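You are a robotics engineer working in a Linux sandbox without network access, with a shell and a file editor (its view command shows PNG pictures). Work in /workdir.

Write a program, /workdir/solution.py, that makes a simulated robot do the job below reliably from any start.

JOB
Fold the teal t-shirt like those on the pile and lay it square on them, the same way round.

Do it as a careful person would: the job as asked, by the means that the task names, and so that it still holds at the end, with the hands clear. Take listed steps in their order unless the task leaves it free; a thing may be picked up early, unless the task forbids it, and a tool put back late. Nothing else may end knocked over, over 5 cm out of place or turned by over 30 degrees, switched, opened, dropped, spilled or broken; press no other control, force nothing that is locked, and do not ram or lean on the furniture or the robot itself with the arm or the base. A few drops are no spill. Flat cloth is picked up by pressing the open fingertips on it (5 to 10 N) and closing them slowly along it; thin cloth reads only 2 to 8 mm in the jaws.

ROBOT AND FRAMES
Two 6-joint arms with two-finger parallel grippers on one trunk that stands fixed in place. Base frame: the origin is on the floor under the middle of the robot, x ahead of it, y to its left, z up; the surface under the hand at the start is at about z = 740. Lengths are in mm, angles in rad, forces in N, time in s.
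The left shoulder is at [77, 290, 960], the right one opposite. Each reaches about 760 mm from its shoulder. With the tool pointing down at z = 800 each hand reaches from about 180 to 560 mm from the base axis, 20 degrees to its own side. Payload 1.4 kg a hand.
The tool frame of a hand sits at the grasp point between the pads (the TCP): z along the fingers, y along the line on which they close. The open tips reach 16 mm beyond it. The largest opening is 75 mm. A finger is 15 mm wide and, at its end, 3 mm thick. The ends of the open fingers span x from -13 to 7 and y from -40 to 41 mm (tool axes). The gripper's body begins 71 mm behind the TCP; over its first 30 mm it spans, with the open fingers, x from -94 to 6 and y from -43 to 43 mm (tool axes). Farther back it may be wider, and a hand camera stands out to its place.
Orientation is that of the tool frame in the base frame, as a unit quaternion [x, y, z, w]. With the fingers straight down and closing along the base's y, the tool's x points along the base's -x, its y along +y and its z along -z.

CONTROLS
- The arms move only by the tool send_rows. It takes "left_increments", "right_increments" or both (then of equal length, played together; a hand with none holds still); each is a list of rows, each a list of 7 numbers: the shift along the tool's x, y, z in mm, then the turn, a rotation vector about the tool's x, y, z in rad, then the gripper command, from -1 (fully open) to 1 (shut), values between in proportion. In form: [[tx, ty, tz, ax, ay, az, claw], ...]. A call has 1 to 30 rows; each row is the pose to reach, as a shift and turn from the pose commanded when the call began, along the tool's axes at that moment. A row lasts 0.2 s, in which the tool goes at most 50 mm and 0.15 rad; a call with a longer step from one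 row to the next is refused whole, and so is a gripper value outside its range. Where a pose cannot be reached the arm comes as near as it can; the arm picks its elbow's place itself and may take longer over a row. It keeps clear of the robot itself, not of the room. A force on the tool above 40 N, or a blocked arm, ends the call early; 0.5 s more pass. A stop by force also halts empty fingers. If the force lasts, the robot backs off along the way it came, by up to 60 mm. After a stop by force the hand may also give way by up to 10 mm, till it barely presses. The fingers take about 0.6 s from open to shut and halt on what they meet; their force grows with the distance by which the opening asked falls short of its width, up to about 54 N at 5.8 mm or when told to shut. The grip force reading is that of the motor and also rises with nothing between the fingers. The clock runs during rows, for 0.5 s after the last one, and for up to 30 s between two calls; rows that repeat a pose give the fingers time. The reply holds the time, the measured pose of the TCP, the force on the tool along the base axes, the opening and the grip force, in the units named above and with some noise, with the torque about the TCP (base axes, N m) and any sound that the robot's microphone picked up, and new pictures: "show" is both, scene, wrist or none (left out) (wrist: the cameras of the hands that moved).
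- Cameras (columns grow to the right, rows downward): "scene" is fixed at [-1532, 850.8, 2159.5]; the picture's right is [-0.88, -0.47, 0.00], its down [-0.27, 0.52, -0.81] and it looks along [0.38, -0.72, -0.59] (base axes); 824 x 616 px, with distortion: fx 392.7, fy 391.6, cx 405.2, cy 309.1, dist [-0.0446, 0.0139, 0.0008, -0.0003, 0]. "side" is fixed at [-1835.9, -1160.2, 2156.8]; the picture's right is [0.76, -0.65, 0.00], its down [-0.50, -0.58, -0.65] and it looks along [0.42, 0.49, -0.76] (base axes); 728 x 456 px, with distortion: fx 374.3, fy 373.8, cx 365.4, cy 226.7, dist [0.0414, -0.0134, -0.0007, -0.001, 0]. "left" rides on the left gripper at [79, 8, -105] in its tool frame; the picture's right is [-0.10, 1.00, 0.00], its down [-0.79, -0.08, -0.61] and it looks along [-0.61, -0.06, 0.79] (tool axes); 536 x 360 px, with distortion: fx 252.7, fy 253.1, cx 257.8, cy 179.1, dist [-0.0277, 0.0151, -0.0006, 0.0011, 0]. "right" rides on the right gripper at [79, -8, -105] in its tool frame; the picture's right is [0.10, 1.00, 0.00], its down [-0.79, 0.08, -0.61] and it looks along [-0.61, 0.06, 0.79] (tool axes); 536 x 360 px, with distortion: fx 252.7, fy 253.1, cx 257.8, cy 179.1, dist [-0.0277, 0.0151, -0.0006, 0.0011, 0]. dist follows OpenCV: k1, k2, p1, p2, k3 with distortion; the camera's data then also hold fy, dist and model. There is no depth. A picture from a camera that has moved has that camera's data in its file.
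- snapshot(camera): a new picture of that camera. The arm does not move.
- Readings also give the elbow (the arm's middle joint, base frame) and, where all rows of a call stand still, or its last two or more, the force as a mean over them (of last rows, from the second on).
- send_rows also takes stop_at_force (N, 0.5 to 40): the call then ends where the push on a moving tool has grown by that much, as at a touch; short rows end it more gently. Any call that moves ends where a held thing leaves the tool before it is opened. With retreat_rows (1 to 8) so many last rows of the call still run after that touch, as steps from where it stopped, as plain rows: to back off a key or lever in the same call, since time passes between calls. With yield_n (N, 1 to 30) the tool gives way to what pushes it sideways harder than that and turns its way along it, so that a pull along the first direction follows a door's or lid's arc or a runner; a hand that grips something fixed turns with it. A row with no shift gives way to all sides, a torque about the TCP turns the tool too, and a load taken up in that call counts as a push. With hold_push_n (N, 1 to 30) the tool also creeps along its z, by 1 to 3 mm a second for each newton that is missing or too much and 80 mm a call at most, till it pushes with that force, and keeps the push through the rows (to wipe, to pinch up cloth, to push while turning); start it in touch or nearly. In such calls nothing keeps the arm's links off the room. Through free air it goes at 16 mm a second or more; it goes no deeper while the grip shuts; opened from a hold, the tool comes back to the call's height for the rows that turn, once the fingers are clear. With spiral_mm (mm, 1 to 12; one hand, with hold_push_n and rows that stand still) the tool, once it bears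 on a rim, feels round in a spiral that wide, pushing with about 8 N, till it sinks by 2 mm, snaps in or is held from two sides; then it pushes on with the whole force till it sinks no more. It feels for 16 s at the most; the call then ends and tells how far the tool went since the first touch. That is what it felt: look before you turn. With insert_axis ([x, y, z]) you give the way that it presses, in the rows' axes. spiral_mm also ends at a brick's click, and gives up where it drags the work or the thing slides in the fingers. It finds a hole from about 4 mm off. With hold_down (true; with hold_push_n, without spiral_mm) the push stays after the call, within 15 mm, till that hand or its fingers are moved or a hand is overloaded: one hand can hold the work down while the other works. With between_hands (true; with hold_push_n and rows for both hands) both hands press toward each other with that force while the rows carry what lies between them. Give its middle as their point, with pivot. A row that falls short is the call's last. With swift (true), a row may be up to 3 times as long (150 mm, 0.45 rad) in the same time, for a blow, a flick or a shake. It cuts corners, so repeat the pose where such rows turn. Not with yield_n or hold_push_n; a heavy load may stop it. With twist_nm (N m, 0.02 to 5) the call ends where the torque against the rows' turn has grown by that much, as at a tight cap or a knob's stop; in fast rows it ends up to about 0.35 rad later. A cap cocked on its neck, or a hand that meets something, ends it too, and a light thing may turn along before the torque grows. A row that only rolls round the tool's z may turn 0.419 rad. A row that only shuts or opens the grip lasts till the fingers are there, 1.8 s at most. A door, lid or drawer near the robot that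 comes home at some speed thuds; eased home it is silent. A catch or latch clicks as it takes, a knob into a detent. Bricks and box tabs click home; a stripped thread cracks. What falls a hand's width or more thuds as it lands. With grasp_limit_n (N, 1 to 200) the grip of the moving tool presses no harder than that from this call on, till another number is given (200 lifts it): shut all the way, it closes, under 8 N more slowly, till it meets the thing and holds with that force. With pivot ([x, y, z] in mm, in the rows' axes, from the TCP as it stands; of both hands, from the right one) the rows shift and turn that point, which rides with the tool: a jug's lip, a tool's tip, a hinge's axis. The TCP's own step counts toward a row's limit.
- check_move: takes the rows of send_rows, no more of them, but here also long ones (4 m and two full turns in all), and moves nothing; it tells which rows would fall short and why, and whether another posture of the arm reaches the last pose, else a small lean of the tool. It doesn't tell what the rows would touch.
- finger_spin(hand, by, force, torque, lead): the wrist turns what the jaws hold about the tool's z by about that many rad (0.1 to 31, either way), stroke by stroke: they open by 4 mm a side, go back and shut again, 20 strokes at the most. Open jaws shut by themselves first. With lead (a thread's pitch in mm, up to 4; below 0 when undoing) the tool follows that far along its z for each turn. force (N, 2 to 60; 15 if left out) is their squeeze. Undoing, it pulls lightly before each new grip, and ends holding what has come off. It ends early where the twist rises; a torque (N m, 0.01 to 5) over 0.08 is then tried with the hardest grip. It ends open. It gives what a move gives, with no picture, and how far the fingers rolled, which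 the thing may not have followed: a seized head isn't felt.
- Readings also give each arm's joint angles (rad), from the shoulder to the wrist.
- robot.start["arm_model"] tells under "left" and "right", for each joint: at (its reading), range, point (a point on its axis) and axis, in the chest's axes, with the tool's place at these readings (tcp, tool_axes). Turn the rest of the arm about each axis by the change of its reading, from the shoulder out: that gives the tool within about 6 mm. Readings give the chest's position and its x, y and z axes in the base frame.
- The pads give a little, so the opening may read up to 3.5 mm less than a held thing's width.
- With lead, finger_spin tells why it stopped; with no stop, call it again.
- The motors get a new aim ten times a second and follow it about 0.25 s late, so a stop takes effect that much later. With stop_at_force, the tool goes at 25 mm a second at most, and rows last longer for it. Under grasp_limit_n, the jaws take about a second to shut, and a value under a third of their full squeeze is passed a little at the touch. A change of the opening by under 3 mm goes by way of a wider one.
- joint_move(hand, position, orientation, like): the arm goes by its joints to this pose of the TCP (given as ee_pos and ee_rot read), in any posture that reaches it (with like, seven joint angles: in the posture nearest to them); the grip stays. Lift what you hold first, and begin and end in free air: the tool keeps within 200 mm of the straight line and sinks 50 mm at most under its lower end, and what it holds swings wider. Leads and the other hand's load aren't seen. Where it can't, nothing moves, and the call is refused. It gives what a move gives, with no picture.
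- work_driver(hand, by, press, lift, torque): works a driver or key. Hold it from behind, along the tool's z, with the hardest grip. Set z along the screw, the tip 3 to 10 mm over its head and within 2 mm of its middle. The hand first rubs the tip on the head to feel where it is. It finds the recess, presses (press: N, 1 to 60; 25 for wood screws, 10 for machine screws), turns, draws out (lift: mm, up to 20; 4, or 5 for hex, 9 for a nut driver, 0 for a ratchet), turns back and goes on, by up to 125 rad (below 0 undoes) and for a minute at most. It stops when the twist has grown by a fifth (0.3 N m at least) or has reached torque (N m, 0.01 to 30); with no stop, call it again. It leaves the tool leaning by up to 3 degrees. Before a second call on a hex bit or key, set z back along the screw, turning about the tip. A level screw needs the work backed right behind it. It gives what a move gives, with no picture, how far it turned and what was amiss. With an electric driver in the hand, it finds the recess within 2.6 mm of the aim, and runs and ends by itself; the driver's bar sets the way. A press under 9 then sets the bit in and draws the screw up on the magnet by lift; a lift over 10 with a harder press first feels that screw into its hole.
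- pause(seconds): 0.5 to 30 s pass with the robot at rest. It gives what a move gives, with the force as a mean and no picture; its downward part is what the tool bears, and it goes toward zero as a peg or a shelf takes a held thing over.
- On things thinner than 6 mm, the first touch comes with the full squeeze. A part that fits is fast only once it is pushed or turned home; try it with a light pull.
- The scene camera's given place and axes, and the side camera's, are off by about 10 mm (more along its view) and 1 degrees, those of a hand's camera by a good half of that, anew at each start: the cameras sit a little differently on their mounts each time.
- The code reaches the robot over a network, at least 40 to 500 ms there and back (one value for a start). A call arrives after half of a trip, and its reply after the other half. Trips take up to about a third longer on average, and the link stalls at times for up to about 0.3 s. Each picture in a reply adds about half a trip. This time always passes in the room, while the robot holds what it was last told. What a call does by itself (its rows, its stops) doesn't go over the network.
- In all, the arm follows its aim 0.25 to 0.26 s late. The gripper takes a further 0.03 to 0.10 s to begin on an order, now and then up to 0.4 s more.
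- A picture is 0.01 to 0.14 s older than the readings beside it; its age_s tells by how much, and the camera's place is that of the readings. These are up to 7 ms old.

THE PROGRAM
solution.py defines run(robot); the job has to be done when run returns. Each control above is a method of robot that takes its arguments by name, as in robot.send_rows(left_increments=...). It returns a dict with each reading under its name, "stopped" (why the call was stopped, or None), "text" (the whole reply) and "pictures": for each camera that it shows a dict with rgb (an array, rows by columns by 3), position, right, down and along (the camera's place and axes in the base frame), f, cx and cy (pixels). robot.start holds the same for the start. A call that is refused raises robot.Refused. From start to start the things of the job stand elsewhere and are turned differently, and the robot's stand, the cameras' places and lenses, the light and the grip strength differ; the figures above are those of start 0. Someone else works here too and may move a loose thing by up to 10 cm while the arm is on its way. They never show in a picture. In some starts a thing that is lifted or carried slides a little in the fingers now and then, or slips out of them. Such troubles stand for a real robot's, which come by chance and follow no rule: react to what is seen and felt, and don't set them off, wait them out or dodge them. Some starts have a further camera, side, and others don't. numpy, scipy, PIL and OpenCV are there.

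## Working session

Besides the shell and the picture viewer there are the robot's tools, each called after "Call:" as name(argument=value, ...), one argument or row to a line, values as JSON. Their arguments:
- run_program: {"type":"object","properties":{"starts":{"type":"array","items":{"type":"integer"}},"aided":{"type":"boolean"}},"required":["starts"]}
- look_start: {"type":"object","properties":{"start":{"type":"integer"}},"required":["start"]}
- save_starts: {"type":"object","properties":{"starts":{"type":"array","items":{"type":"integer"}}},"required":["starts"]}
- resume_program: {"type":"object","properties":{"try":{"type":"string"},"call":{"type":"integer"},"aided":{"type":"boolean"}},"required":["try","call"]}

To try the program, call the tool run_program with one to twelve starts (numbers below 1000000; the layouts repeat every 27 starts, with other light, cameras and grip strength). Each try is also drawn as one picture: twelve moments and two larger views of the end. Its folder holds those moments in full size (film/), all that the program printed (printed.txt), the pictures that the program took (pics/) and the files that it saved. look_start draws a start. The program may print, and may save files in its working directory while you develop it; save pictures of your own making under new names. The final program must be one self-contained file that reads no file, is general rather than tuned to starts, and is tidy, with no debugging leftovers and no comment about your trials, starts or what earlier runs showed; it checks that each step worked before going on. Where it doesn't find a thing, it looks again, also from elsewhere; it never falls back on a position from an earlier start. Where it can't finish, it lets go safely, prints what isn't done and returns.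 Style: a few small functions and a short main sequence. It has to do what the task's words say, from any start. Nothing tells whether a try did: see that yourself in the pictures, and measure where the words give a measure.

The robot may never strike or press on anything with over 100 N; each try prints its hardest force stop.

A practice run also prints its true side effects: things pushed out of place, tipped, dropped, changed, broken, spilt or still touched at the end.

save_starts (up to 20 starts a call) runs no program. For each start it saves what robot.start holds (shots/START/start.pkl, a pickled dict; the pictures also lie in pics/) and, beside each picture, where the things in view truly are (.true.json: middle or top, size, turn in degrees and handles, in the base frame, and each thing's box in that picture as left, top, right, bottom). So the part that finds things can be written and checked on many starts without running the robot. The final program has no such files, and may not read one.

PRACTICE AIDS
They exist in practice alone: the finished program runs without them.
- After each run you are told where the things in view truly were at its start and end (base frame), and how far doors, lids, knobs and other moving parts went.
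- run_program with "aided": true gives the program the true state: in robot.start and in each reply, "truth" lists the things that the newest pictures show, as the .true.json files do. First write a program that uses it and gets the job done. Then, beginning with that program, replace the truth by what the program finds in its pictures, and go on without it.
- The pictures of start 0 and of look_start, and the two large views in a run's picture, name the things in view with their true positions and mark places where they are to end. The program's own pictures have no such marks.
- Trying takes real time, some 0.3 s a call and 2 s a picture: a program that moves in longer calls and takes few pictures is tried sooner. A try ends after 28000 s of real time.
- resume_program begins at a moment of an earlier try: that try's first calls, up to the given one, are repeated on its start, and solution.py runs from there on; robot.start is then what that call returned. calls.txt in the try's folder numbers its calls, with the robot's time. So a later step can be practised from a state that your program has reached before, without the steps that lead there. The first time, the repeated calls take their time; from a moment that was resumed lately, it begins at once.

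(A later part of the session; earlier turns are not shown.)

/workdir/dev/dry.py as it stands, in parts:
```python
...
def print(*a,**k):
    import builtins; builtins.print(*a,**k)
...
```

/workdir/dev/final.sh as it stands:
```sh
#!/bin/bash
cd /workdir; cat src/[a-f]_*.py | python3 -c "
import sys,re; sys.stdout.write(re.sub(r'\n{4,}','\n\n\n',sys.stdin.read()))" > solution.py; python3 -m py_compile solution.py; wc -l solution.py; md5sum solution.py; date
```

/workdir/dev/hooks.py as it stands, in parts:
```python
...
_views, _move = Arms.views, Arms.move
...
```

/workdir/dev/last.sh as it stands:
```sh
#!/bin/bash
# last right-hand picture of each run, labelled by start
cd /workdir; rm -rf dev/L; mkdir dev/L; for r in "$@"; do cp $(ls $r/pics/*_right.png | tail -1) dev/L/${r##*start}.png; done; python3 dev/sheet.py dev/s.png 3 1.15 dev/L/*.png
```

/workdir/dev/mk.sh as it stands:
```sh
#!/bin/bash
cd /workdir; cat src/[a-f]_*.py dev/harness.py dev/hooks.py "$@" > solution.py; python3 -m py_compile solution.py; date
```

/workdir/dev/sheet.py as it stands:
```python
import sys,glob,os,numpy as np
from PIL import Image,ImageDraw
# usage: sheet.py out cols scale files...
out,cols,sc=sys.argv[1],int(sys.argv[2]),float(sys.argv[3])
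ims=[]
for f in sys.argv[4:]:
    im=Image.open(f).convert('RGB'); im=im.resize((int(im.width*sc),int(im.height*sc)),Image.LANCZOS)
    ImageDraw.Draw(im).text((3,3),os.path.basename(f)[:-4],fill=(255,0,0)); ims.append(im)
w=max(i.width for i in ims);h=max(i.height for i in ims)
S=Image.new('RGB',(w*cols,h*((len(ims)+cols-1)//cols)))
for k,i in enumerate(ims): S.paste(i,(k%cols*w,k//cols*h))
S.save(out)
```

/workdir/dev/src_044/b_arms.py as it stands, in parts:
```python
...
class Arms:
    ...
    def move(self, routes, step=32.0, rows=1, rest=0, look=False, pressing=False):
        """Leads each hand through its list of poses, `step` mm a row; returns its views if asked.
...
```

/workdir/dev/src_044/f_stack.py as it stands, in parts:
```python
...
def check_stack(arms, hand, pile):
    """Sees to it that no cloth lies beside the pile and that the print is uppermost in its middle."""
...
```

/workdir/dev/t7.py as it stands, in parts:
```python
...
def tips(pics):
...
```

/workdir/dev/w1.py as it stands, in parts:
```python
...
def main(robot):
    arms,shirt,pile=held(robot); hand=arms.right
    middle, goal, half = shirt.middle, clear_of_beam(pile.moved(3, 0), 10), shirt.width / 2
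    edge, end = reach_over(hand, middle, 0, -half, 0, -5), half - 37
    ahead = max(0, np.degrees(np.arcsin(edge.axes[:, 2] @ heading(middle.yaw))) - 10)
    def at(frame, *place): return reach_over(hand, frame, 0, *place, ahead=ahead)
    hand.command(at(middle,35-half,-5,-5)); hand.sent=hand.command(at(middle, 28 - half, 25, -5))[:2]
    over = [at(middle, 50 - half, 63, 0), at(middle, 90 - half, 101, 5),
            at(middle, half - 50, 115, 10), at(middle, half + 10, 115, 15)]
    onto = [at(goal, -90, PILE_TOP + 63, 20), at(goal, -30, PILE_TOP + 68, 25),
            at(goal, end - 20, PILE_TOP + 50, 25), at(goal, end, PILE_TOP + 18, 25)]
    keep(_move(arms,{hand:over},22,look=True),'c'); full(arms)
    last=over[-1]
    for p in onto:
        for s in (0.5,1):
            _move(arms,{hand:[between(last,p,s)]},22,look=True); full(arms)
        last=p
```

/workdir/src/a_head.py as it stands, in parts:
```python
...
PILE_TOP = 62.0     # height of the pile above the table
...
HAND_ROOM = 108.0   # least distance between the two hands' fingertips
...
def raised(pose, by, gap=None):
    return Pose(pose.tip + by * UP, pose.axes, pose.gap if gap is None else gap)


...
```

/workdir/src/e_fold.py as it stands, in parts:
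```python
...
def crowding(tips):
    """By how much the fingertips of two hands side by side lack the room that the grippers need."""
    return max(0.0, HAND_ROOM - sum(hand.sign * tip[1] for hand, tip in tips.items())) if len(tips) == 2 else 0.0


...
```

View /workdir/dev/s.png

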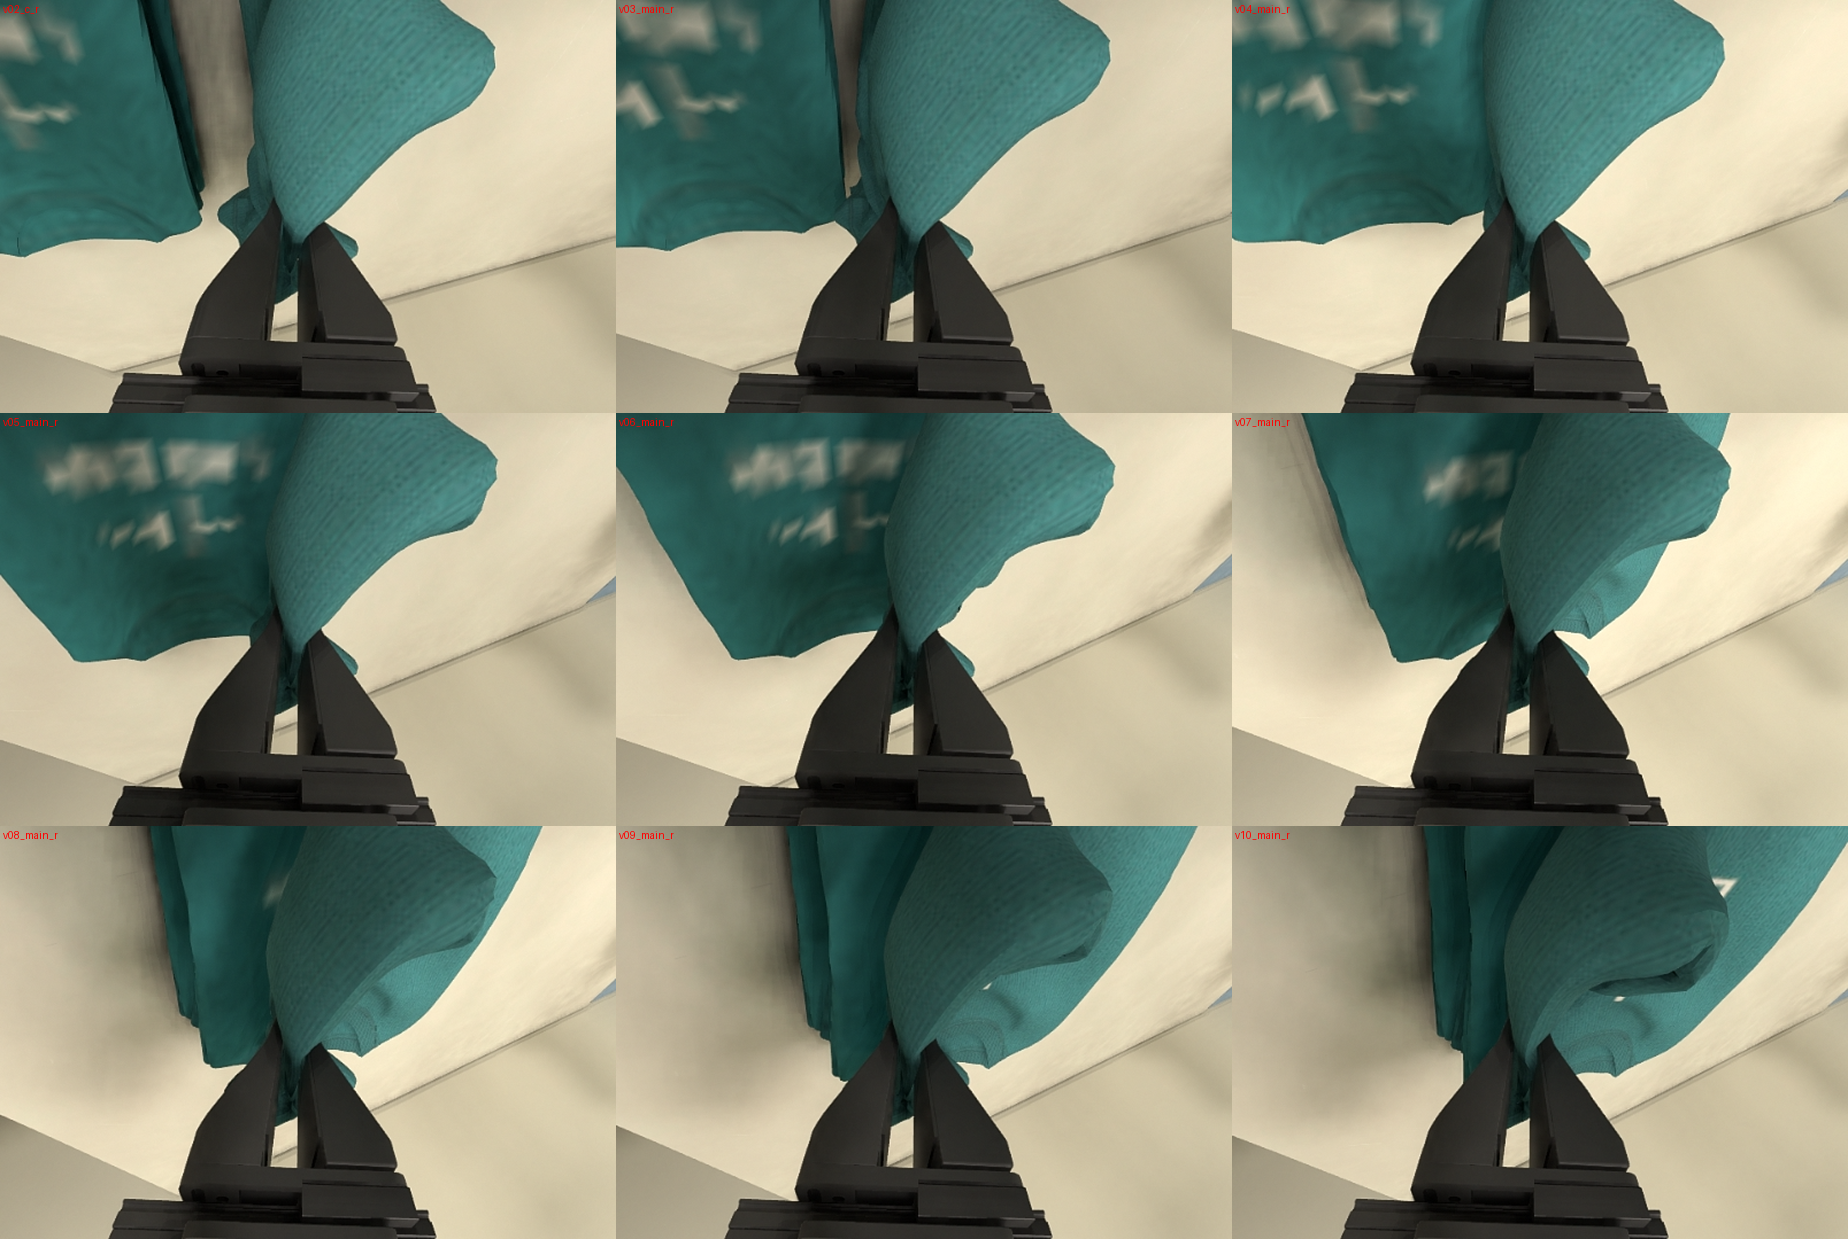

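```bash
cd /workdir && python3 - <<'EOF'
s=open('dev/w1.py').read()
i=s.index("    over = [")
s=s[:i]+'''    over = [at(middle, 50 - half, 63, 0), at(middle, 90 - half, 101, 5),
            at(middle, half - 50, 115, 10), at(middle, half + 10, H[0], 15)]
    onto = [at(goal, -90, PILE_TOP + H[1], 20), at(goal, -30, PILE_TOP + H[2], 25),
            at(goal, end - 20, PILE_TOP + H[3], 25), at(goal, end, PILE_TOP + 18, 25)]
    _move(arms,{hand:over+onto},22)
    arms.move({hand: [raised(hand.pose, 2, 30)]}, rows=3)
    arms.move({hand: [at(goal, end + 25, PILE_TOP + 42, 25, 30), at(goal, end + 25, PILE_TOP + 90, 20, 30)]}, step=14)
    check_stack(arms, hand, pile)
H=(103,43,52,48)
'''
open('dev/w2.py','w').write(s)
EOF
dev/mk.sh dev/w2.py
```

```text
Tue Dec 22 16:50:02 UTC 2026
```

Call:
resume_program(
  try="057_start46",
  call=75,
  aided=true,
)

```text
start 46: the program ran to its end; ended at 190 s after 4 calls; force stops 0; side effects: none; picture: runs/059_start46/film.png
truly, at the start (base frame, mm): teal t-shirt middle [438.0, 126.0, 742.0]; folded teal t-shirt middle [294.0, -314.0, 792.0], turned -103.0 degrees; folded teal t-shirt middle [303.0, -325.0, 771.0], turned -102.0 degrees; folded teal t-shirt middle [298.0, -316.0, 750.0], turned -104.0 degrees
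truly, at the end (base frame, mm): teal t-shirt middle [286.0, -318.0, 816.0]; folded teal t-shirt middle [292.0, -328.0, 792.0], turned -102.0 degrees; folded teal t-shirt middle [303.0, -325.0, 771.0], turned -102.0 degrees; folded teal t-shirt middle [298.0, -316.0, 750.0], turned -104.0 degrees
```

```bash
cd /workdir && sed -i 's/^H=.*/H=(130,88,92,55)/' dev/w2.py && dev/mk.sh dev/w2.py
```

```text
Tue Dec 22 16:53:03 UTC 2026
```

Call:
resume_program(
  try="057_start46",
  call=75,
  aided=true,
)

```text
start 46: the program ran to its end; ended at 190 s after 4 calls; force stops 0; side effects: none; picture: runs/060_start46/film.png
truly, at the start (base frame, mm): teal t-shirt middle [438.0, 126.0, 742.0]; folded teal t-shirt middle [294.0, -314.0, 792.0], turned -103.0 degrees; folded teal t-shirt middle [303.0, -325.0, 771.0], turned -102.0 degrees; folded teal t-shirt middle [298.0, -316.0, 750.0], turned -104.0 degrees
truly, at the end (base frame, mm): teal t-shirt middle [285.0, -312.0, 816.0]; folded teal t-shirt middle [292.0, -321.0, 792.0], turned -101.0 degrees; folded teal t-shirt middle [303.0, -325.0, 771.0], turned -102.0 degrees; folded teal t-shirt middle [298.0, -316.0, 750.0], turned -104.0 degrees
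```

```bash
cd /workdir && cp dev/final_044.py solution.py; grep -h 'truth' runs/059_start46/log.txt runs/060_start46/log.txt
```

```text
    truth {'centre': [286.0, -318.0, 816.0], 'corners': [[349.0, -431.0, 812.0], [394.0, -234.0, 801.0], [218.0, -210.0, 821.0], [186.0, -383.0, 842.0]], 'top_z': 859.0}
    truth {'centre': [285.0, -312.0, 816.0], 'corners': [[343.0, -428.0, 810.0], [381.0, -206.0, 810.0], [213.0, -209.0, 822.0], [181.0, -390.0, 832.0]], 'top_z': 856.0}
```

```bash
cd /workdir && python3 - <<'EOF'
def sub(f,a,b):
    s=open(f).read(); assert s.count(a)==1,(f,a,s.count(a)); open(f,'w').write(s.replace(a,b))
sub('src/e_fold.py','''    return max(0.0, HAND_ROOM - sum(hand.sign * tip[1] for hand, tip in tips.items())) if len(tips) == 2 else 0.0
''','''    apart = sum(hand.sign * tip[1] for hand, tip in tips.items())
    return max(0.0, HAND_ROOM - apart) if len(tips) == 2 else 0.0
''')
EOF
dev/final.sh && cp solution.py dev/final_061.py && diff dev/final_044.py solution.py
```

```text
885 solution.py
466378c189c43a419dcaea0433f89242  solution.py
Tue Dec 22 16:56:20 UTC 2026
16a17
> HAND_ROOM = 108.0   # least distance between the two hands' fingertips
335,336c336,338
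< def cloth_edges(rgb):
<     """For each teal patch, the sub-pixel points where it meets the bright table."""
---
> def cloth_edges(rgb, shaded):
>     """For each teal patch, the sub-pixel points where it meets the bright table, and if asked
>     the rougher ones where it meets a shadow."""
348,349c350,352
<         lit = np.where(line[:, 1] < 0.37 * len(red), 45, 90)    # lower down, dim may be a finger
<         clear = ((outer > 1.7 * inner) & (outer > lit) & (line > 6).all(1)
---
>         upper = line[:, 1] < 0.37 * len(red)        # lower down, what is dim may be a finger
>         lit = (outer > 1.7 * inner) & (outer > np.where(upper, 45, 90))
>         clear = ((lit | (upper & shaded)) & (line > 6).all(1)
352c355
<             patches.append((line + normal * (0.5 * dark.sum(1) - 5.25)[:, None])[clear])
---
>             patches.append((line + normal * (lit * (0.5 * dark.sum(1) - 5.25))[:, None])[clear])
396c399
< def edge_sights(view, wanted, height, most=60):
---
> def edge_sights(view, wanted, height, most=60, shaded=False):
399c402
<     patches = [rays(camera, patch) for patch in cloth_edges(view.rgb)]
---
>     patches = [rays(camera, patch) for patch in cloth_edges(view.rgb, shaded)]
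481c484
< def edge_points(view, height, wanted=len, most=150):
---
> def edge_points(view, height, wanted=len, most=150, shaded=False):
483c486
<     return on_level(view.hand.camera(view), edge_sights(view, wanted, height, most), height)
---
>     return on_level(view.hand.camera(view), edge_sights(view, wanted, height, most, shaded), height)
552c555
<     points = edge_points(view, height, most=1000)
---
>     points = edge_points(view, height, most=1000, shaded=True)
558c561
<         if np.median(miss) < 5 and np.linalg.norm(shift) < 50:
---
>         if np.median(miss) < 5 and np.linalg.norm(shift) < 60:
610a614,619
> def crowding(tips):
>     """By how much the fingertips of two hands side by side lack the room that the grippers need."""
>     apart = sum(hand.sign * tip[1] for hand, tip in tips.items())
>     return max(0.0, HAND_ROOM - apart) if len(tips) == 2 else 0.0
> 
> 
627a637
>         lacking = crowding({h: at(h, 0, 0).tip for h in grips})
628a639
>             shift[hand][1] += hand.sign * lacking / len(empty)
747c758
<     frame, hem, landing = shirt.frame, shirt.start, 418
---
>     frame, hem, landing, apart = shirt.frame, shirt.start, 418, 124
750c761
<         return hand.reaching(frame.at(along, hand.sign * 62, height),
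---
>         return hand.reaching(frame.at(along, hand.sign * apart / 2, height),
759a771
>     apart = np.linalg.norm(arms.left.pose.tip - arms.right.pose.tip)
```

Call:
run_program(
  starts=[1047,1048,1049,1053,1054,1055,1056,1057,1058,1059,1060,1065],
)

```text
start 1047: the program ran to its end; ended at 208 s after 94 calls; force stops 0; side effects: none; picture: runs/061_start1047/film.png
truly, at the start (base frame, mm): teal t-shirt middle [464.0, -8.0, 742.0]; folded teal t-shirt middle [451.0, -473.0, 792.0], turned -107.0 degrees; folded teal t-shirt middle [459.0, -481.0, 771.0], turned -106.0 degrees; folded teal t-shirt middle [454.0, -472.0, 750.0], turned -109.0 degrees
truly, at the end (base frame, mm): teal t-shirt middle [437.0, -481.0, 815.0]; folded teal t-shirt middle [463.0, -474.0, 792.0], turned -103.0 degrees; folded teal t-shirt middle [464.0, -460.0, 771.0], turned -114.0 degrees; folded teal t-shirt middle [451.0, -478.0, 750.0], turned -106.0 degrees

start 1048: the program ran to its end; ended at 218 s after 88 calls; force stops 0; side effects: none; picture: runs/061_start1048/film.png
truly, at the start (base frame, mm): teal t-shirt middle [433.0, 41.0, 742.0]; folded teal t-shirt middle [420.0, -397.0, 792.0], turned -63.0 degrees; folded teal t-shirt middle [429.0, -398.0, 771.0], turned -62.0 degrees; folded teal t-shirt middle [422.0, -396.0, 750.0], turned -64.0 degrees
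truly, at the end (base frame, mm): teal t-shirt middle [420.0, -396.0, 816.0]; folded teal t-shirt middle [424.0, -404.0, 792.0], turned -62.0 degrees; folded teal t-shirt middle [429.0, -398.0, 771.0], turned -62.0 degrees; folded teal t-shirt middle [422.0, -396.0, 750.0], turned -64.0 degrees

start 1049: the program ran to its end; ended at 195 s after 81 calls; force stops 0; side effects: none; picture: runs/061_start1049/film.png
truly, at the start (base frame, mm): teal t-shirt middle [437.0, 130.0, 742.0]; folded teal t-shirt middle [281.0, -313.0, 792.0], turned -93.0 degrees; folded teal t-shirt middle [292.0, -317.0, 771.0], turned -92.0 degrees; folded teal t-shirt middle [286.0, -313.0, 750.0], turned -95.0 degrees
truly, at the end (base frame, mm): teal t-shirt middle [284.0, -319.0, 813.0]; folded teal t-shirt middle [281.0, -323.0, 792.0], turned -93.0 degrees

start 1053: the program ran to its end; ended at 201 s after 92 calls; force stops 0; side effects: none; picture: runs/061_start1053/film.png
truly, at the start (base frame, mm): teal t-shirt middle [437.0, 44.0, 742.0]; folded teal t-shirt middle [410.0, -393.0, 792.0], turned -72.0 degrees; folded teal t-shirt middle [421.0, -392.0, 771.0], turned -71.0 degrees; folded teal t-shirt middle [414.0, -387.0, 750.0], turned -73.0 degrees
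truly, at the end (base frame, mm): teal t-shirt middle [413.0, -406.0, 815.0]; folded teal t-shirt middle [414.0, -404.0, 792.0], turned -71.0 degrees; folded teal t-shirt middle [421.0, -392.0, 771.0], turned -71.0 degrees; folded teal t-shirt middle [414.0, -387.0, 750.0], turned -73.0 degrees

start 1054: the program ran to its end; ended at 179 s after 79 calls; force stops 0; side effects: none; picture: runs/061_start1054/film.png
truly, at the start (base frame, mm): teal t-shirt middle [486.0, 44.0, 742.0]; folded teal t-shirt middle [388.0, -379.0, 792.0], turned -70.0 degrees; folded teal t-shirt middle [399.0, -379.0, 771.0], turned -69.0 degrees; folded teal t-shirt middle [392.0, -374.0, 750.0], turned -71.0 degrees
truly, at the end (base frame, mm): teal t-shirt middle [389.0, -380.0, 814.0]; folded teal t-shirt middle [391.0, -385.0, 792.0], turned -69.0 degrees; folded teal t-shirt middle [399.0, -379.0, 771.0], turned -69.0 degrees; folded teal t-shirt middle [392.0, -374.0, 750.0], turned -71.0 degrees

start 1055: the program ran to its end; ended at 220 s after 87 calls; force stops 0; side effects: none; picture: runs/061_start1055/film.png
truly, at the start (base frame, mm): teal t-shirt middle [419.0, 18.0, 742.0]; folded teal t-shirt middle [397.0, -470.0, 792.0], turned -84.0 degrees; folded teal t-shirt middle [410.0, -465.0, 771.0], turned -83.0 degrees; folded teal t-shirt middle [403.0, -463.0, 750.0], turned -85.0 degrees
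truly, at the end (base frame, mm): teal t-shirt middle [399.0, -479.0, 814.0]; folded teal t-shirt middle [399.0, -479.0, 792.0], turned -83.0 degrees; folded teal t-shirt middle [410.0, -466.0, 771.0], turned -83.0 degrees; folded teal t-shirt middle [403.0, -463.0, 750.0], turned -85.0 degrees

start 1056: the program ran to its end; ended at 180 s after 77 calls; force stops 0; side effects: none; picture: runs/061_start1056/film.png
truly, at the start (base frame, mm): teal t-shirt middle [488.0, 111.0, 742.0]; folded teal t-shirt middle [469.0, -346.0, 792.0], turned -104.0 degrees; folded teal t-shirt middle [478.0, -356.0, 771.0], turned -103.0 degrees; folded teal t-shirt middle [473.0, -347.0, 750.0], turned -105.0 degrees
truly, at the end (base frame, mm): teal t-shirt middle [468.0, -296.0, 797.0]; folded teal t-shirt middle [457.0, -408.0, 792.0], turned -107.0 degrees; folded teal t-shirt middle [476.0, -345.0, 771.0], turned -109.0 degrees; folded teal t-shirt middle [468.0, -361.0, 750.0], turned -100.0 degrees

start 1057: the program ran to its end; ended at 200 s after 88 calls; force stops 0; side effects: none; picture: runs/061_start1057/film.png
truly, at the start (base frame, mm): teal t-shirt middle [428.0, 34.0, 742.0]; folded teal t-shirt middle [352.0, -377.0, 792.0], turned -86.0 degrees; folded teal t-shirt middle [365.0, -374.0, 771.0], turned -85.0 degrees; folded teal t-shirt middle [359.0, -371.0, 750.0], turned -88.0 degrees
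truly, at the end (base frame, mm): teal t-shirt middle [344.0, -378.0, 813.0]; folded teal t-shirt middle [354.0, -386.0, 792.0], turned -84.0 degrees; folded teal t-shirt middle [365.0, -374.0, 771.0], turned -85.0 degrees; folded teal t-shirt middle [359.0, -371.0, 750.0], turned -88.0 degrees

start 1058: the program ran to its end; ended at 207 s after 90 calls; force stops 0; side effects: none; picture: runs/061_start1058/film.png
truly, at the start (base frame, mm): teal t-shirt middle [447.0, 59.0, 742.0]; folded teal t-shirt middle [376.0, -410.0, 792.0], turned -116.0 degrees; folded teal t-shirt middle [383.0, -413.0, 771.0], turned -115.0 degrees; folded teal t-shirt middle [379.0, -404.0, 750.0], turned -117.0 degrees
truly, at the end (base frame, mm): teal t-shirt middle [362.0, -408.0, 814.0]; folded teal t-shirt middle [373.0, -416.0, 792.0], turned -114.0 degrees; folded teal t-shirt middle [383.0, -413.0, 771.0], turned -115.0 degrees; folded teal t-shirt middle [379.0, -404.0, 750.0], turned -117.0 degrees

start 1059: the program ran to its end; ended at 234 s after 89 calls; force stops 0; side effects: none; picture: runs/061_start1059/film.png
truly, at the start (base frame, mm): teal t-shirt middle [412.0, 61.0, 742.0]; folded teal t-shirt middle [343.0, -413.0, 792.0], turned -111.0 degrees; folded teal t-shirt middle [351.0, -418.0, 771.0], turned -110.0 degrees; folded teal t-shirt middle [347.0, -409.0, 750.0], turned -112.0 degrees
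truly, at the end (base frame, mm): teal t-shirt middle [329.0, -414.0, 812.0]; folded teal t-shirt middle [340.0, -423.0, 792.0], turned -108.0 degrees

start 1060: the program ran to its end; ended at 195 s after 80 calls; force stops 0; side effects: none; picture: runs/061_start1060/film.png
truly, at the start (base frame, mm): teal t-shirt middle [455.0, 62.0, 742.0]; folded teal t-shirt middle [353.0, -419.0, 792.0], turned -72.0 degrees; folded teal t-shirt middle [364.0, -417.0, 771.0], turned -71.0 degrees; folded teal t-shirt middle [357.0, -412.0, 750.0], turned -74.0 degrees
truly, at the end (base frame, mm): teal t-shirt middle [359.0, -423.0, 815.0]; folded teal t-shirt middle [353.0, -420.0, 792.0], turned -73.0 degrees; folded teal t-shirt middle [364.0, -417.0, 771.0], turned -71.0 degrees; folded teal t-shirt middle [357.0, -412.0, 750.0], turned -74.0 degrees

start 1065: the program ran to its end; ended at 187 s after 78 calls; force stops 0; side effects: none; picture: runs/061_start1065/film.png
truly, at the start (base frame, mm): teal t-shirt middle [443.0, 75.0, 742.0]; folded teal t-shirt middle [417.0, -407.0, 792.0], turned -85.0 degrees; folded teal t-shirt middle [430.0, -403.0, 771.0], turned -83.0 degrees; folded teal t-shirt middle [423.0, -400.0, 750.0], turned -86.0 degrees
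truly, at the end (base frame, mm): teal t-shirt middle [419.0, -413.0, 816.0]; folded teal t-shirt middle [418.0, -411.0, 792.0], turned -85.0 degrees; folded teal t-shirt middle [430.0, -403.0, 771.0], turned -83.0 degrees; folded teal t-shirt middle [423.0, -400.0, 750.0], turned -86.0 degrees
```

```bash
cd /workdir; tail -n 5 runs/061_*/printed.txt | grep -v '^$'; dev/last.sh runs/061_*; tail -22 runs/061_start1056/calls.txt; ls runs/061_start1056/pics | grep png | tail -14
```

```text
==> runs/061_start1047/printed.txt <==
==> runs/061_start1048/printed.txt <==
==> runs/061_start1049/printed.txt <==
==> runs/061_start1053/printed.txt <==
==> runs/061_start1054/printed.txt <==
==> runs/061_start1055/printed.txt <==
==> runs/061_start1056/printed.txt <==
==> runs/061_start1057/printed.txt <==
==> runs/061_start1058/printed.txt <==
==> runs/061_start1059/printed.txt <==
==> runs/061_start1060/printed.txt <==
==> runs/061_start1065/printed.txt <==
56 126.6 s send_rows
57 128.0 s send_rows
58 129.2 s send_rows
59 130.4 s send_rows
60 132.6 s send_rows
61 134.0 s send_rows
62 138.2 s send_rows
63 141.1 s send_rows
64 143.2 s send_rows
65 147.9 s send_rows
66 149.6 s send_rows
67 150.6 s send_rows
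68 152.4 s send_rows
69 153.4 s send_rows
70 155.4 s send_rows
71 156.4 s send_rows
72 161.6 s send_rows
73 162.8 s send_rows
74 164.8 s send_rows
75 169.8 s send_rows
76 175.5 s send_rows
77 179.7 s send_rows
069_right.png
071_left.png
071_right.png
072_left.png
072_right.png
082_left.png
082_right.png
083_left.png
083_right.png
085_left.png
085_right.png
087_right.png
101_left.png
101_right.png
```

View /workdir/dev/s.png

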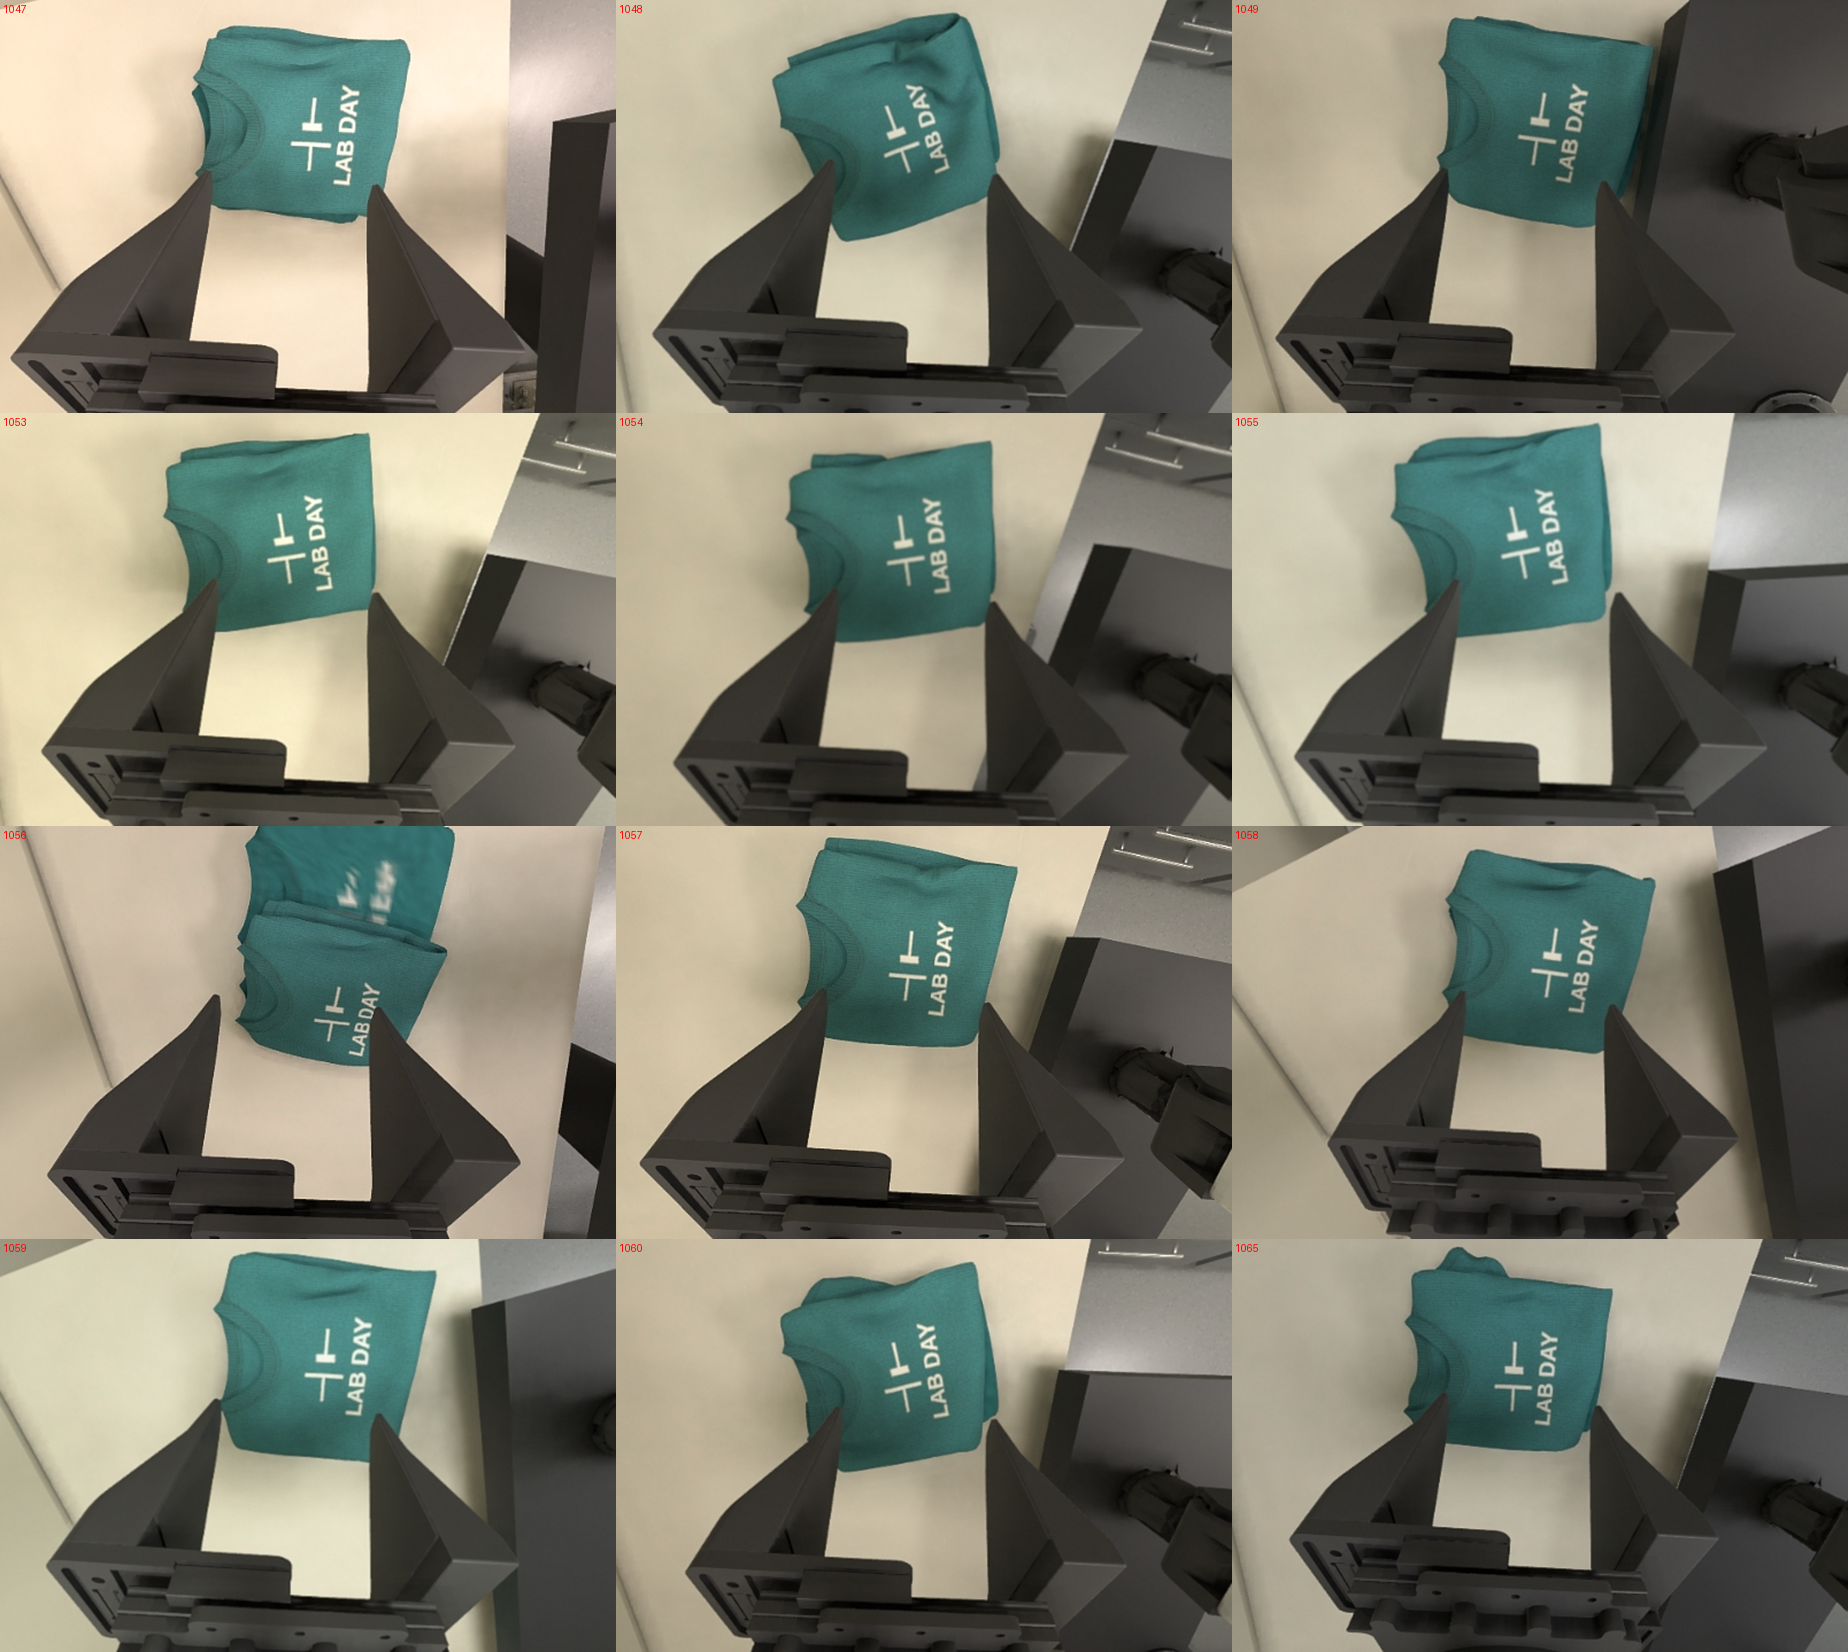

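View /workdir/runs/061_start1056/film.png

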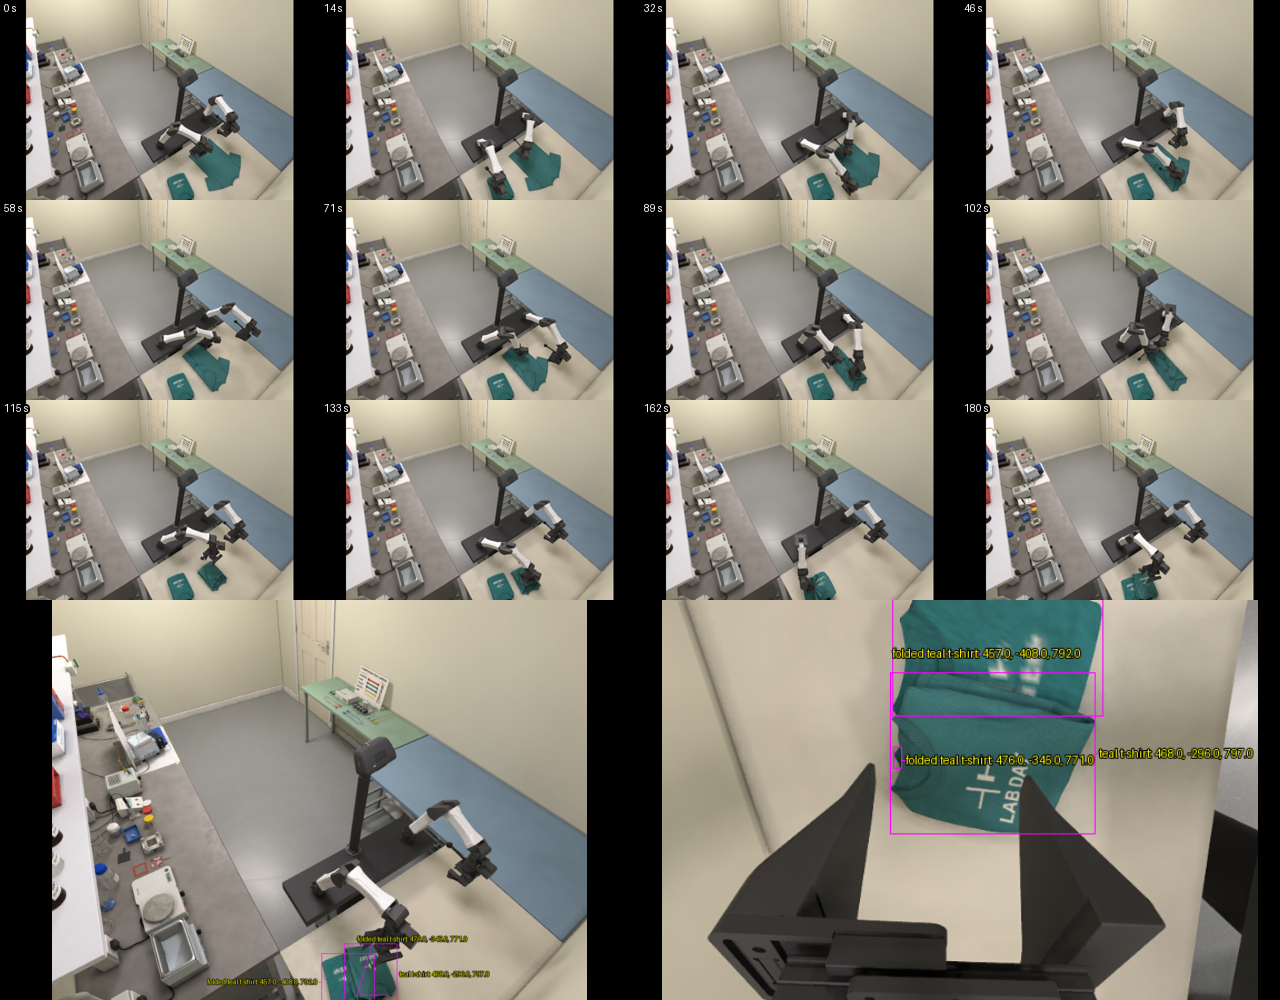

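```bash
cd /workdir && P=runs/061_start1056/pics; python3 dev/sheet.py dev/t.png 3 1.15 $P/069_right.png $P/072_right.png $P/082_right.png $P/085_right.png $P/087_right.png $P/101_right.png; ls $P | grep png | tr '\n' ' '
```

```text
000_left.png 000_right.png 000_scene.png 000_side.png 001_left.png 001_right.png 002_left.png 002_right.png 003_left.png 003_right.png 007_left.png 016_right.png 029_left.png 029_right.png 032_right.png 042_left.png 056_left.png 056_right.png 059_left.png 059_right.png 069_left.png 069_right.png 071_left.png 071_right.png 072_left.png 072_right.png 082_left.png 082_right.png 083_left.png 083_right.png 085_left.png 085_right.png 087_right.png 101_left.png 101_right.png 
```

View /workdir/dev/t.png

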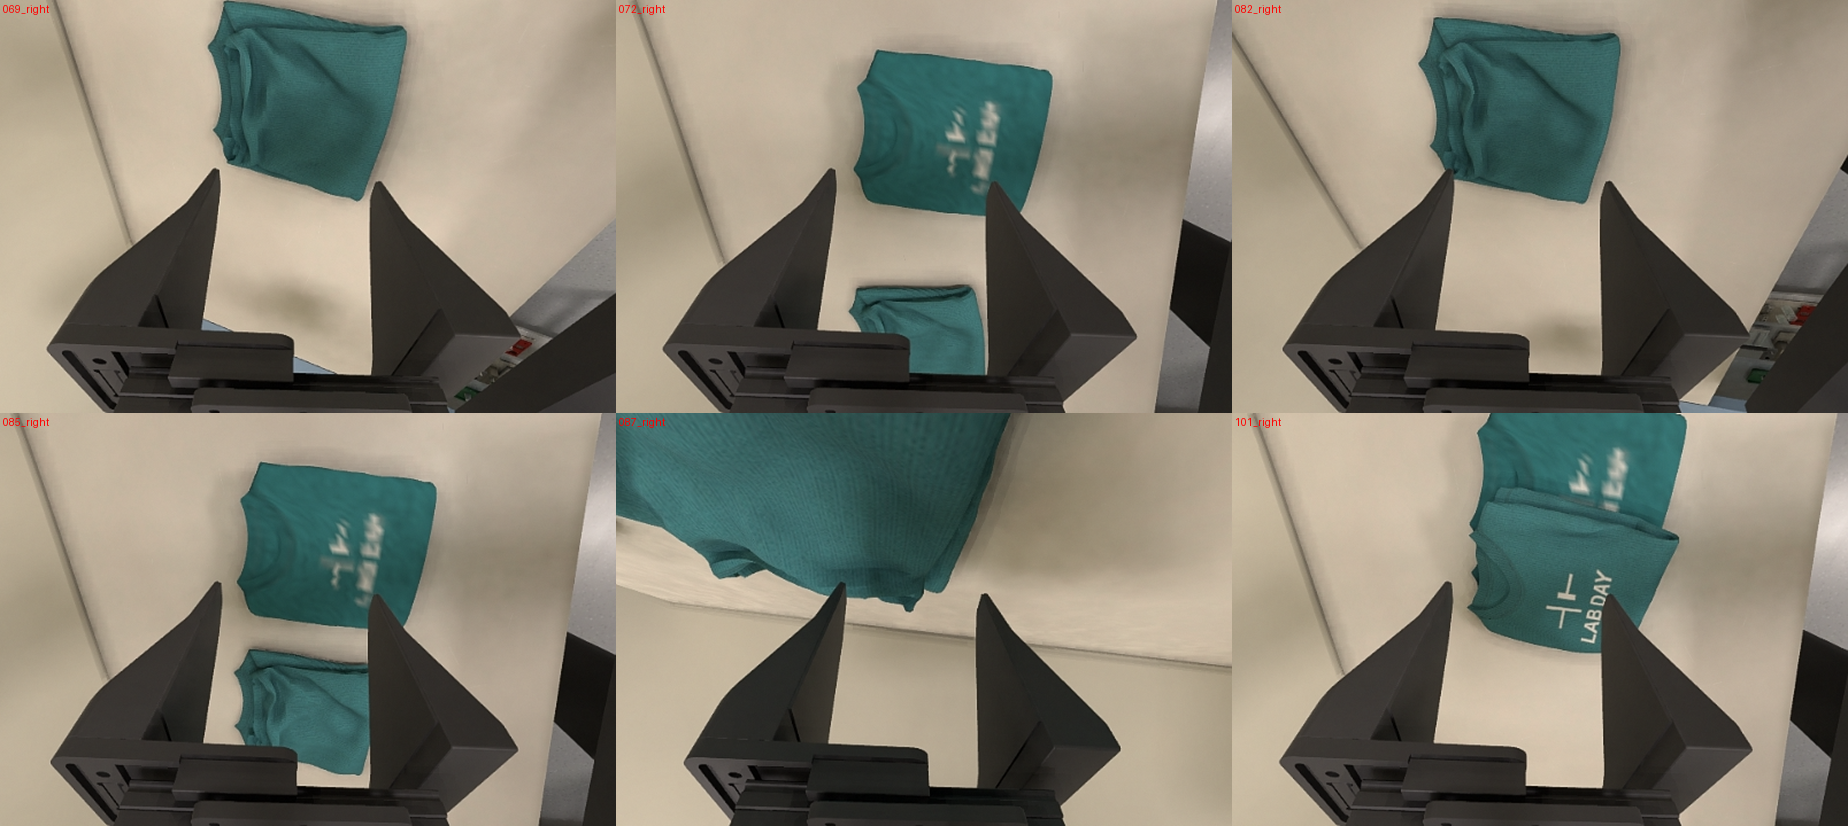

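```bash
cd /workdir && cat dev/x6.py; cat runs/061_start1056/pics/001_right.json; cat > solution.py <<'EOF'
def run(robot):
    print({k: v for k, v in robot.start.items() if k.startswith("right_") or k=="stopped"})
    print(robot.start["text"][-600:])
    r = robot.snapshot(camera="right")
    for t in r.get("truth", []): print(t)
EOF
```

```text
import pickle,glob,re,sys
exec(''.join(open(f).read() for f in sorted(glob.glob('/workdir/dev/src_034/[a-f]_*.py'))))
np.set_printoptions(precision=1,suppress=True,linewidth=200)
class FH:
    def camera(s,v): return v.picture
old_edges=cloth_edges
def new_edges(rgb):
    red, steps, patches = rgb[..., 0], np.arange(-5, 5.1, 0.5), []
    for contour in cv2.findContours(cloth_mask(rgb), cv2.RETR_EXTERNAL, cv2.CHAIN_APPROX_NONE)[0]:
        if len(contour) < 60: continue
        line = gaussian_filter1d(contour[:, 0].astype(float), 2, axis=0, mode="wrap")
        normal = (np.roll(line, -1, 0) - np.roll(line, 1, 0))[:, ::-1] * [-1, 1]
        normal /= np.linalg.norm(normal, axis=1, keepdims=True) + 1e-9
        probes = line[:, None] + normal[:, None] * steps[:, None]
        level = map_coordinates(red, [probes[..., 1], probes[..., 0]], order=1, mode="nearest")
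        inner, outer = level[:, :3].mean(1), level[:, -4:].mean(1)
        dark = np.clip((outer[:, None] - level) / np.maximum(outer - inner, 1)[:, None], 0, 1)
        top=line[:, 1] < 0.37 * len(red)
        lit = (outer > 1.7 * inner) & (outer > np.where(top, 45, 90))
        clear = ((lit|top) & (line > 6).all(1) & (line < [red.shape[1] - 7, red.shape[0] - 7]).all(1))
        if clear.sum() > 12:
            patches.append((line + normal * (lit*(0.5 * dark.sum(1) - 5.25))[:, None])[clear])
    return patches
num=lambda s:np.array(s.split(),float)
rows=[]
for r in sorted(glob.glob('runs/03[239]_start*')):
    try: hands={h['side']:h for h in pickle.load(open(r+'/mark_pack.pkl','rb'))['hands']}
    except Exception: continue
    F=sorted(glob.glob(r+'/v*_take_edge_?.pkl')); L=open(r+'/log.txt').read().split('\n'); k=0; aims=[]
    for l in L:
        m=re.match(r"< (?:locate|survey) \['\[(.*?)\]', \[(.*?)\], ([\d.]+), (-?[\d.]+)",l)
        if m: s=Shirt(Frame(*num(m[1])),eval('['+m[2]+']'),float(m[3]),float(m[4]))
        if 'take_edge' in l and 'aim' in l: aims=dict(re.findall(r'([lr]) aim \[(.*?)\]',l))
        if 'fit edge_shift' in l and k<len(F):
            cam,rgb,side=pickle.load(open(F[k],'rb')); v=View(FH(),None,Camera(*cam),(rgb*hands[side].get('balance',1)).astype(np.float32))
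            spot=num(aims[side[0]]); spot[2]=740; res=[]
            for R in (75,140):
                H=10 if s.halved else 3 if s.spread else 6
                p=edge_points(v,H,most=1000); n=(np.linalg.norm(p-spot,axis=1)<75).sum()
                try: q=thinned(p[np.linalg.norm(p-spot,axis=1)<R],120); n=len(q); sh=fitted(lambda x: np.r_[s.beyond(q[:, :2] - x), 0.5 * x], [0.0, 0.0])[0]
                except Trouble: sh=np.full(2,np.nan)
                res+=[n,*sh]
            rows.append([k,*res]); 
            if not np.hypot(res[1]-res[4],res[2]-res[5])<6 or res[0]<45: print(F[k],np.array(res))
            k+=1
rows=np.array(rows)
for k in range(7):
    a=rows[rows[:,0]==k]; print(k,len(a),'old n',np.percentile(a[:,1],[0,10,50]),'new n',np.percentile(a[:,4],[0,10,50]),'diff mean',np.nanmean(a[:,5:7]-a[:,2:4],0),'sd',np.nanstd(a[:,5:7]-a[:,2:4],0))
{"position": [251.3, -118.4, 1056.9], "right": [-0.0984, 0.9952, -0.0009], "down": [0.79, 0.0787, 0.6081], "along": [0.6052, 0.0591, -0.7939], "f": 252.7, "cx": 257.8, "cy": 179.1, "fy": 253.1, "dist": [-0.0277, 0.0151, -0.0006, 0.0011, 0], "model": "radial", "age_s": 0.047}
```

Call:
resume_program(
  try="061_start1056",
  call=71,
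  aided=true,
)

```text
start 1056: the program ran to its end; ended at 157 s after 1 calls; force stops 0; side effects: lw tee is still touched; picture: runs/062_start1056/film.png
truly, at the start (base frame, mm): teal t-shirt middle [488.0, 111.0, 742.0]; folded teal t-shirt middle [469.0, -346.0, 792.0], turned -104.0 degrees; folded teal t-shirt middle [478.0, -356.0, 771.0], turned -103.0 degrees; folded teal t-shirt middle [473.0, -347.0, 750.0], turned -105.0 degrees
truly, at the end (base frame, mm): teal t-shirt middle [526.0, -86.0, 752.0]; folded teal t-shirt middle [473.0, -347.0, 750.0], turned -105.0 degrees; folded teal t-shirt middle [469.0, -346.0, 792.0], turned -104.0 degrees; folded teal t-shirt middle [478.0, -356.0, 771.0], turned -103.0 degrees
{'stopped': None, 'right_ee_pos': [545.3, -23.9, 770.5], 'right_ee_rot': [0.099, 0.933, -0.087, 0.335], 'right_wrist_force': [0.5, -0.7, -0.4], 'right_moment': [0.03, -0.04, -0.06], 'right_gripper_width': 8.5, 'right_grasp_force': 19.5, 'right_joint angles': [0.637, 1.08, 0.0, 1.103, 0.522, 2.147, 0.717], 'right_elbow': [263.3, -150.2, 1085.0]}
 74.9
left_grasp_force: 0.0
left_joint angles: [-0.012, 0.396, 0.0, 1.541, 1.267, 1.559, -0.026]
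left_elbow: [181.8, 301.2, 1200.7]
right_ee_pos: [545.3, -23.9, 770.5]
right_ee_rot: [0.099, 0.933, -0.087, 0.335]
right_wrist_force: [0.5, -0.7, -0.4]
right_moment: [0.03, -0.04, -0.06]
right_gripper_width: 8.5
right_grasp_force: 19.5
right_joint angles: [0.637, 1.08, 0.0, 1.103, 0.522, 2.147, 0.717]
right_elbow: [263.3, -150.2, 1085.0]
right joints allow a turn about the tool's z of: [1.222, -2.793]
chest position: [-0.0, 0.1, 960.1]
chest axes: [[1.0, 0.0, 0.0], [0.0, 1.0, 0.0], [0.0, 0.0, 1.0]]
{'name': 'teal t-shirt', 'centre': [526.0, -86.0, 752.0], 'corners': [[610.0, -201.0, 745.0], [643.0, -12.0, 752.0], [459.0, 29.0, 751.0], [421.0, -166.0, 755.0]], 'top_z': 782.0}
{'name': 'folded teal t-shirt', 'centre': [473.0, -347.0, 750.0], 'size': [189.0, 229.0, 21.0], 'yaw': -105.0, 'tilt': 0, 'foot_top_z': [738.0, 762.0]}
{'name': 'folded teal t-shirt', 'centre': [469.0, -346.0, 792.0], 'size': [189.0, 229.0, 21.0], 'yaw': -104.0, 'tilt': 0, 'foot_top_z': [782.0, 802.0]}
{'name': 'folded teal t-shirt', 'centre': [478.0, -356.0, 771.0], 'size': [189.0, 229.0, 21.0], 'yaw': -103.0, 'tilt': 0, 'foot_top_z': [758.0, 783.0]}
```

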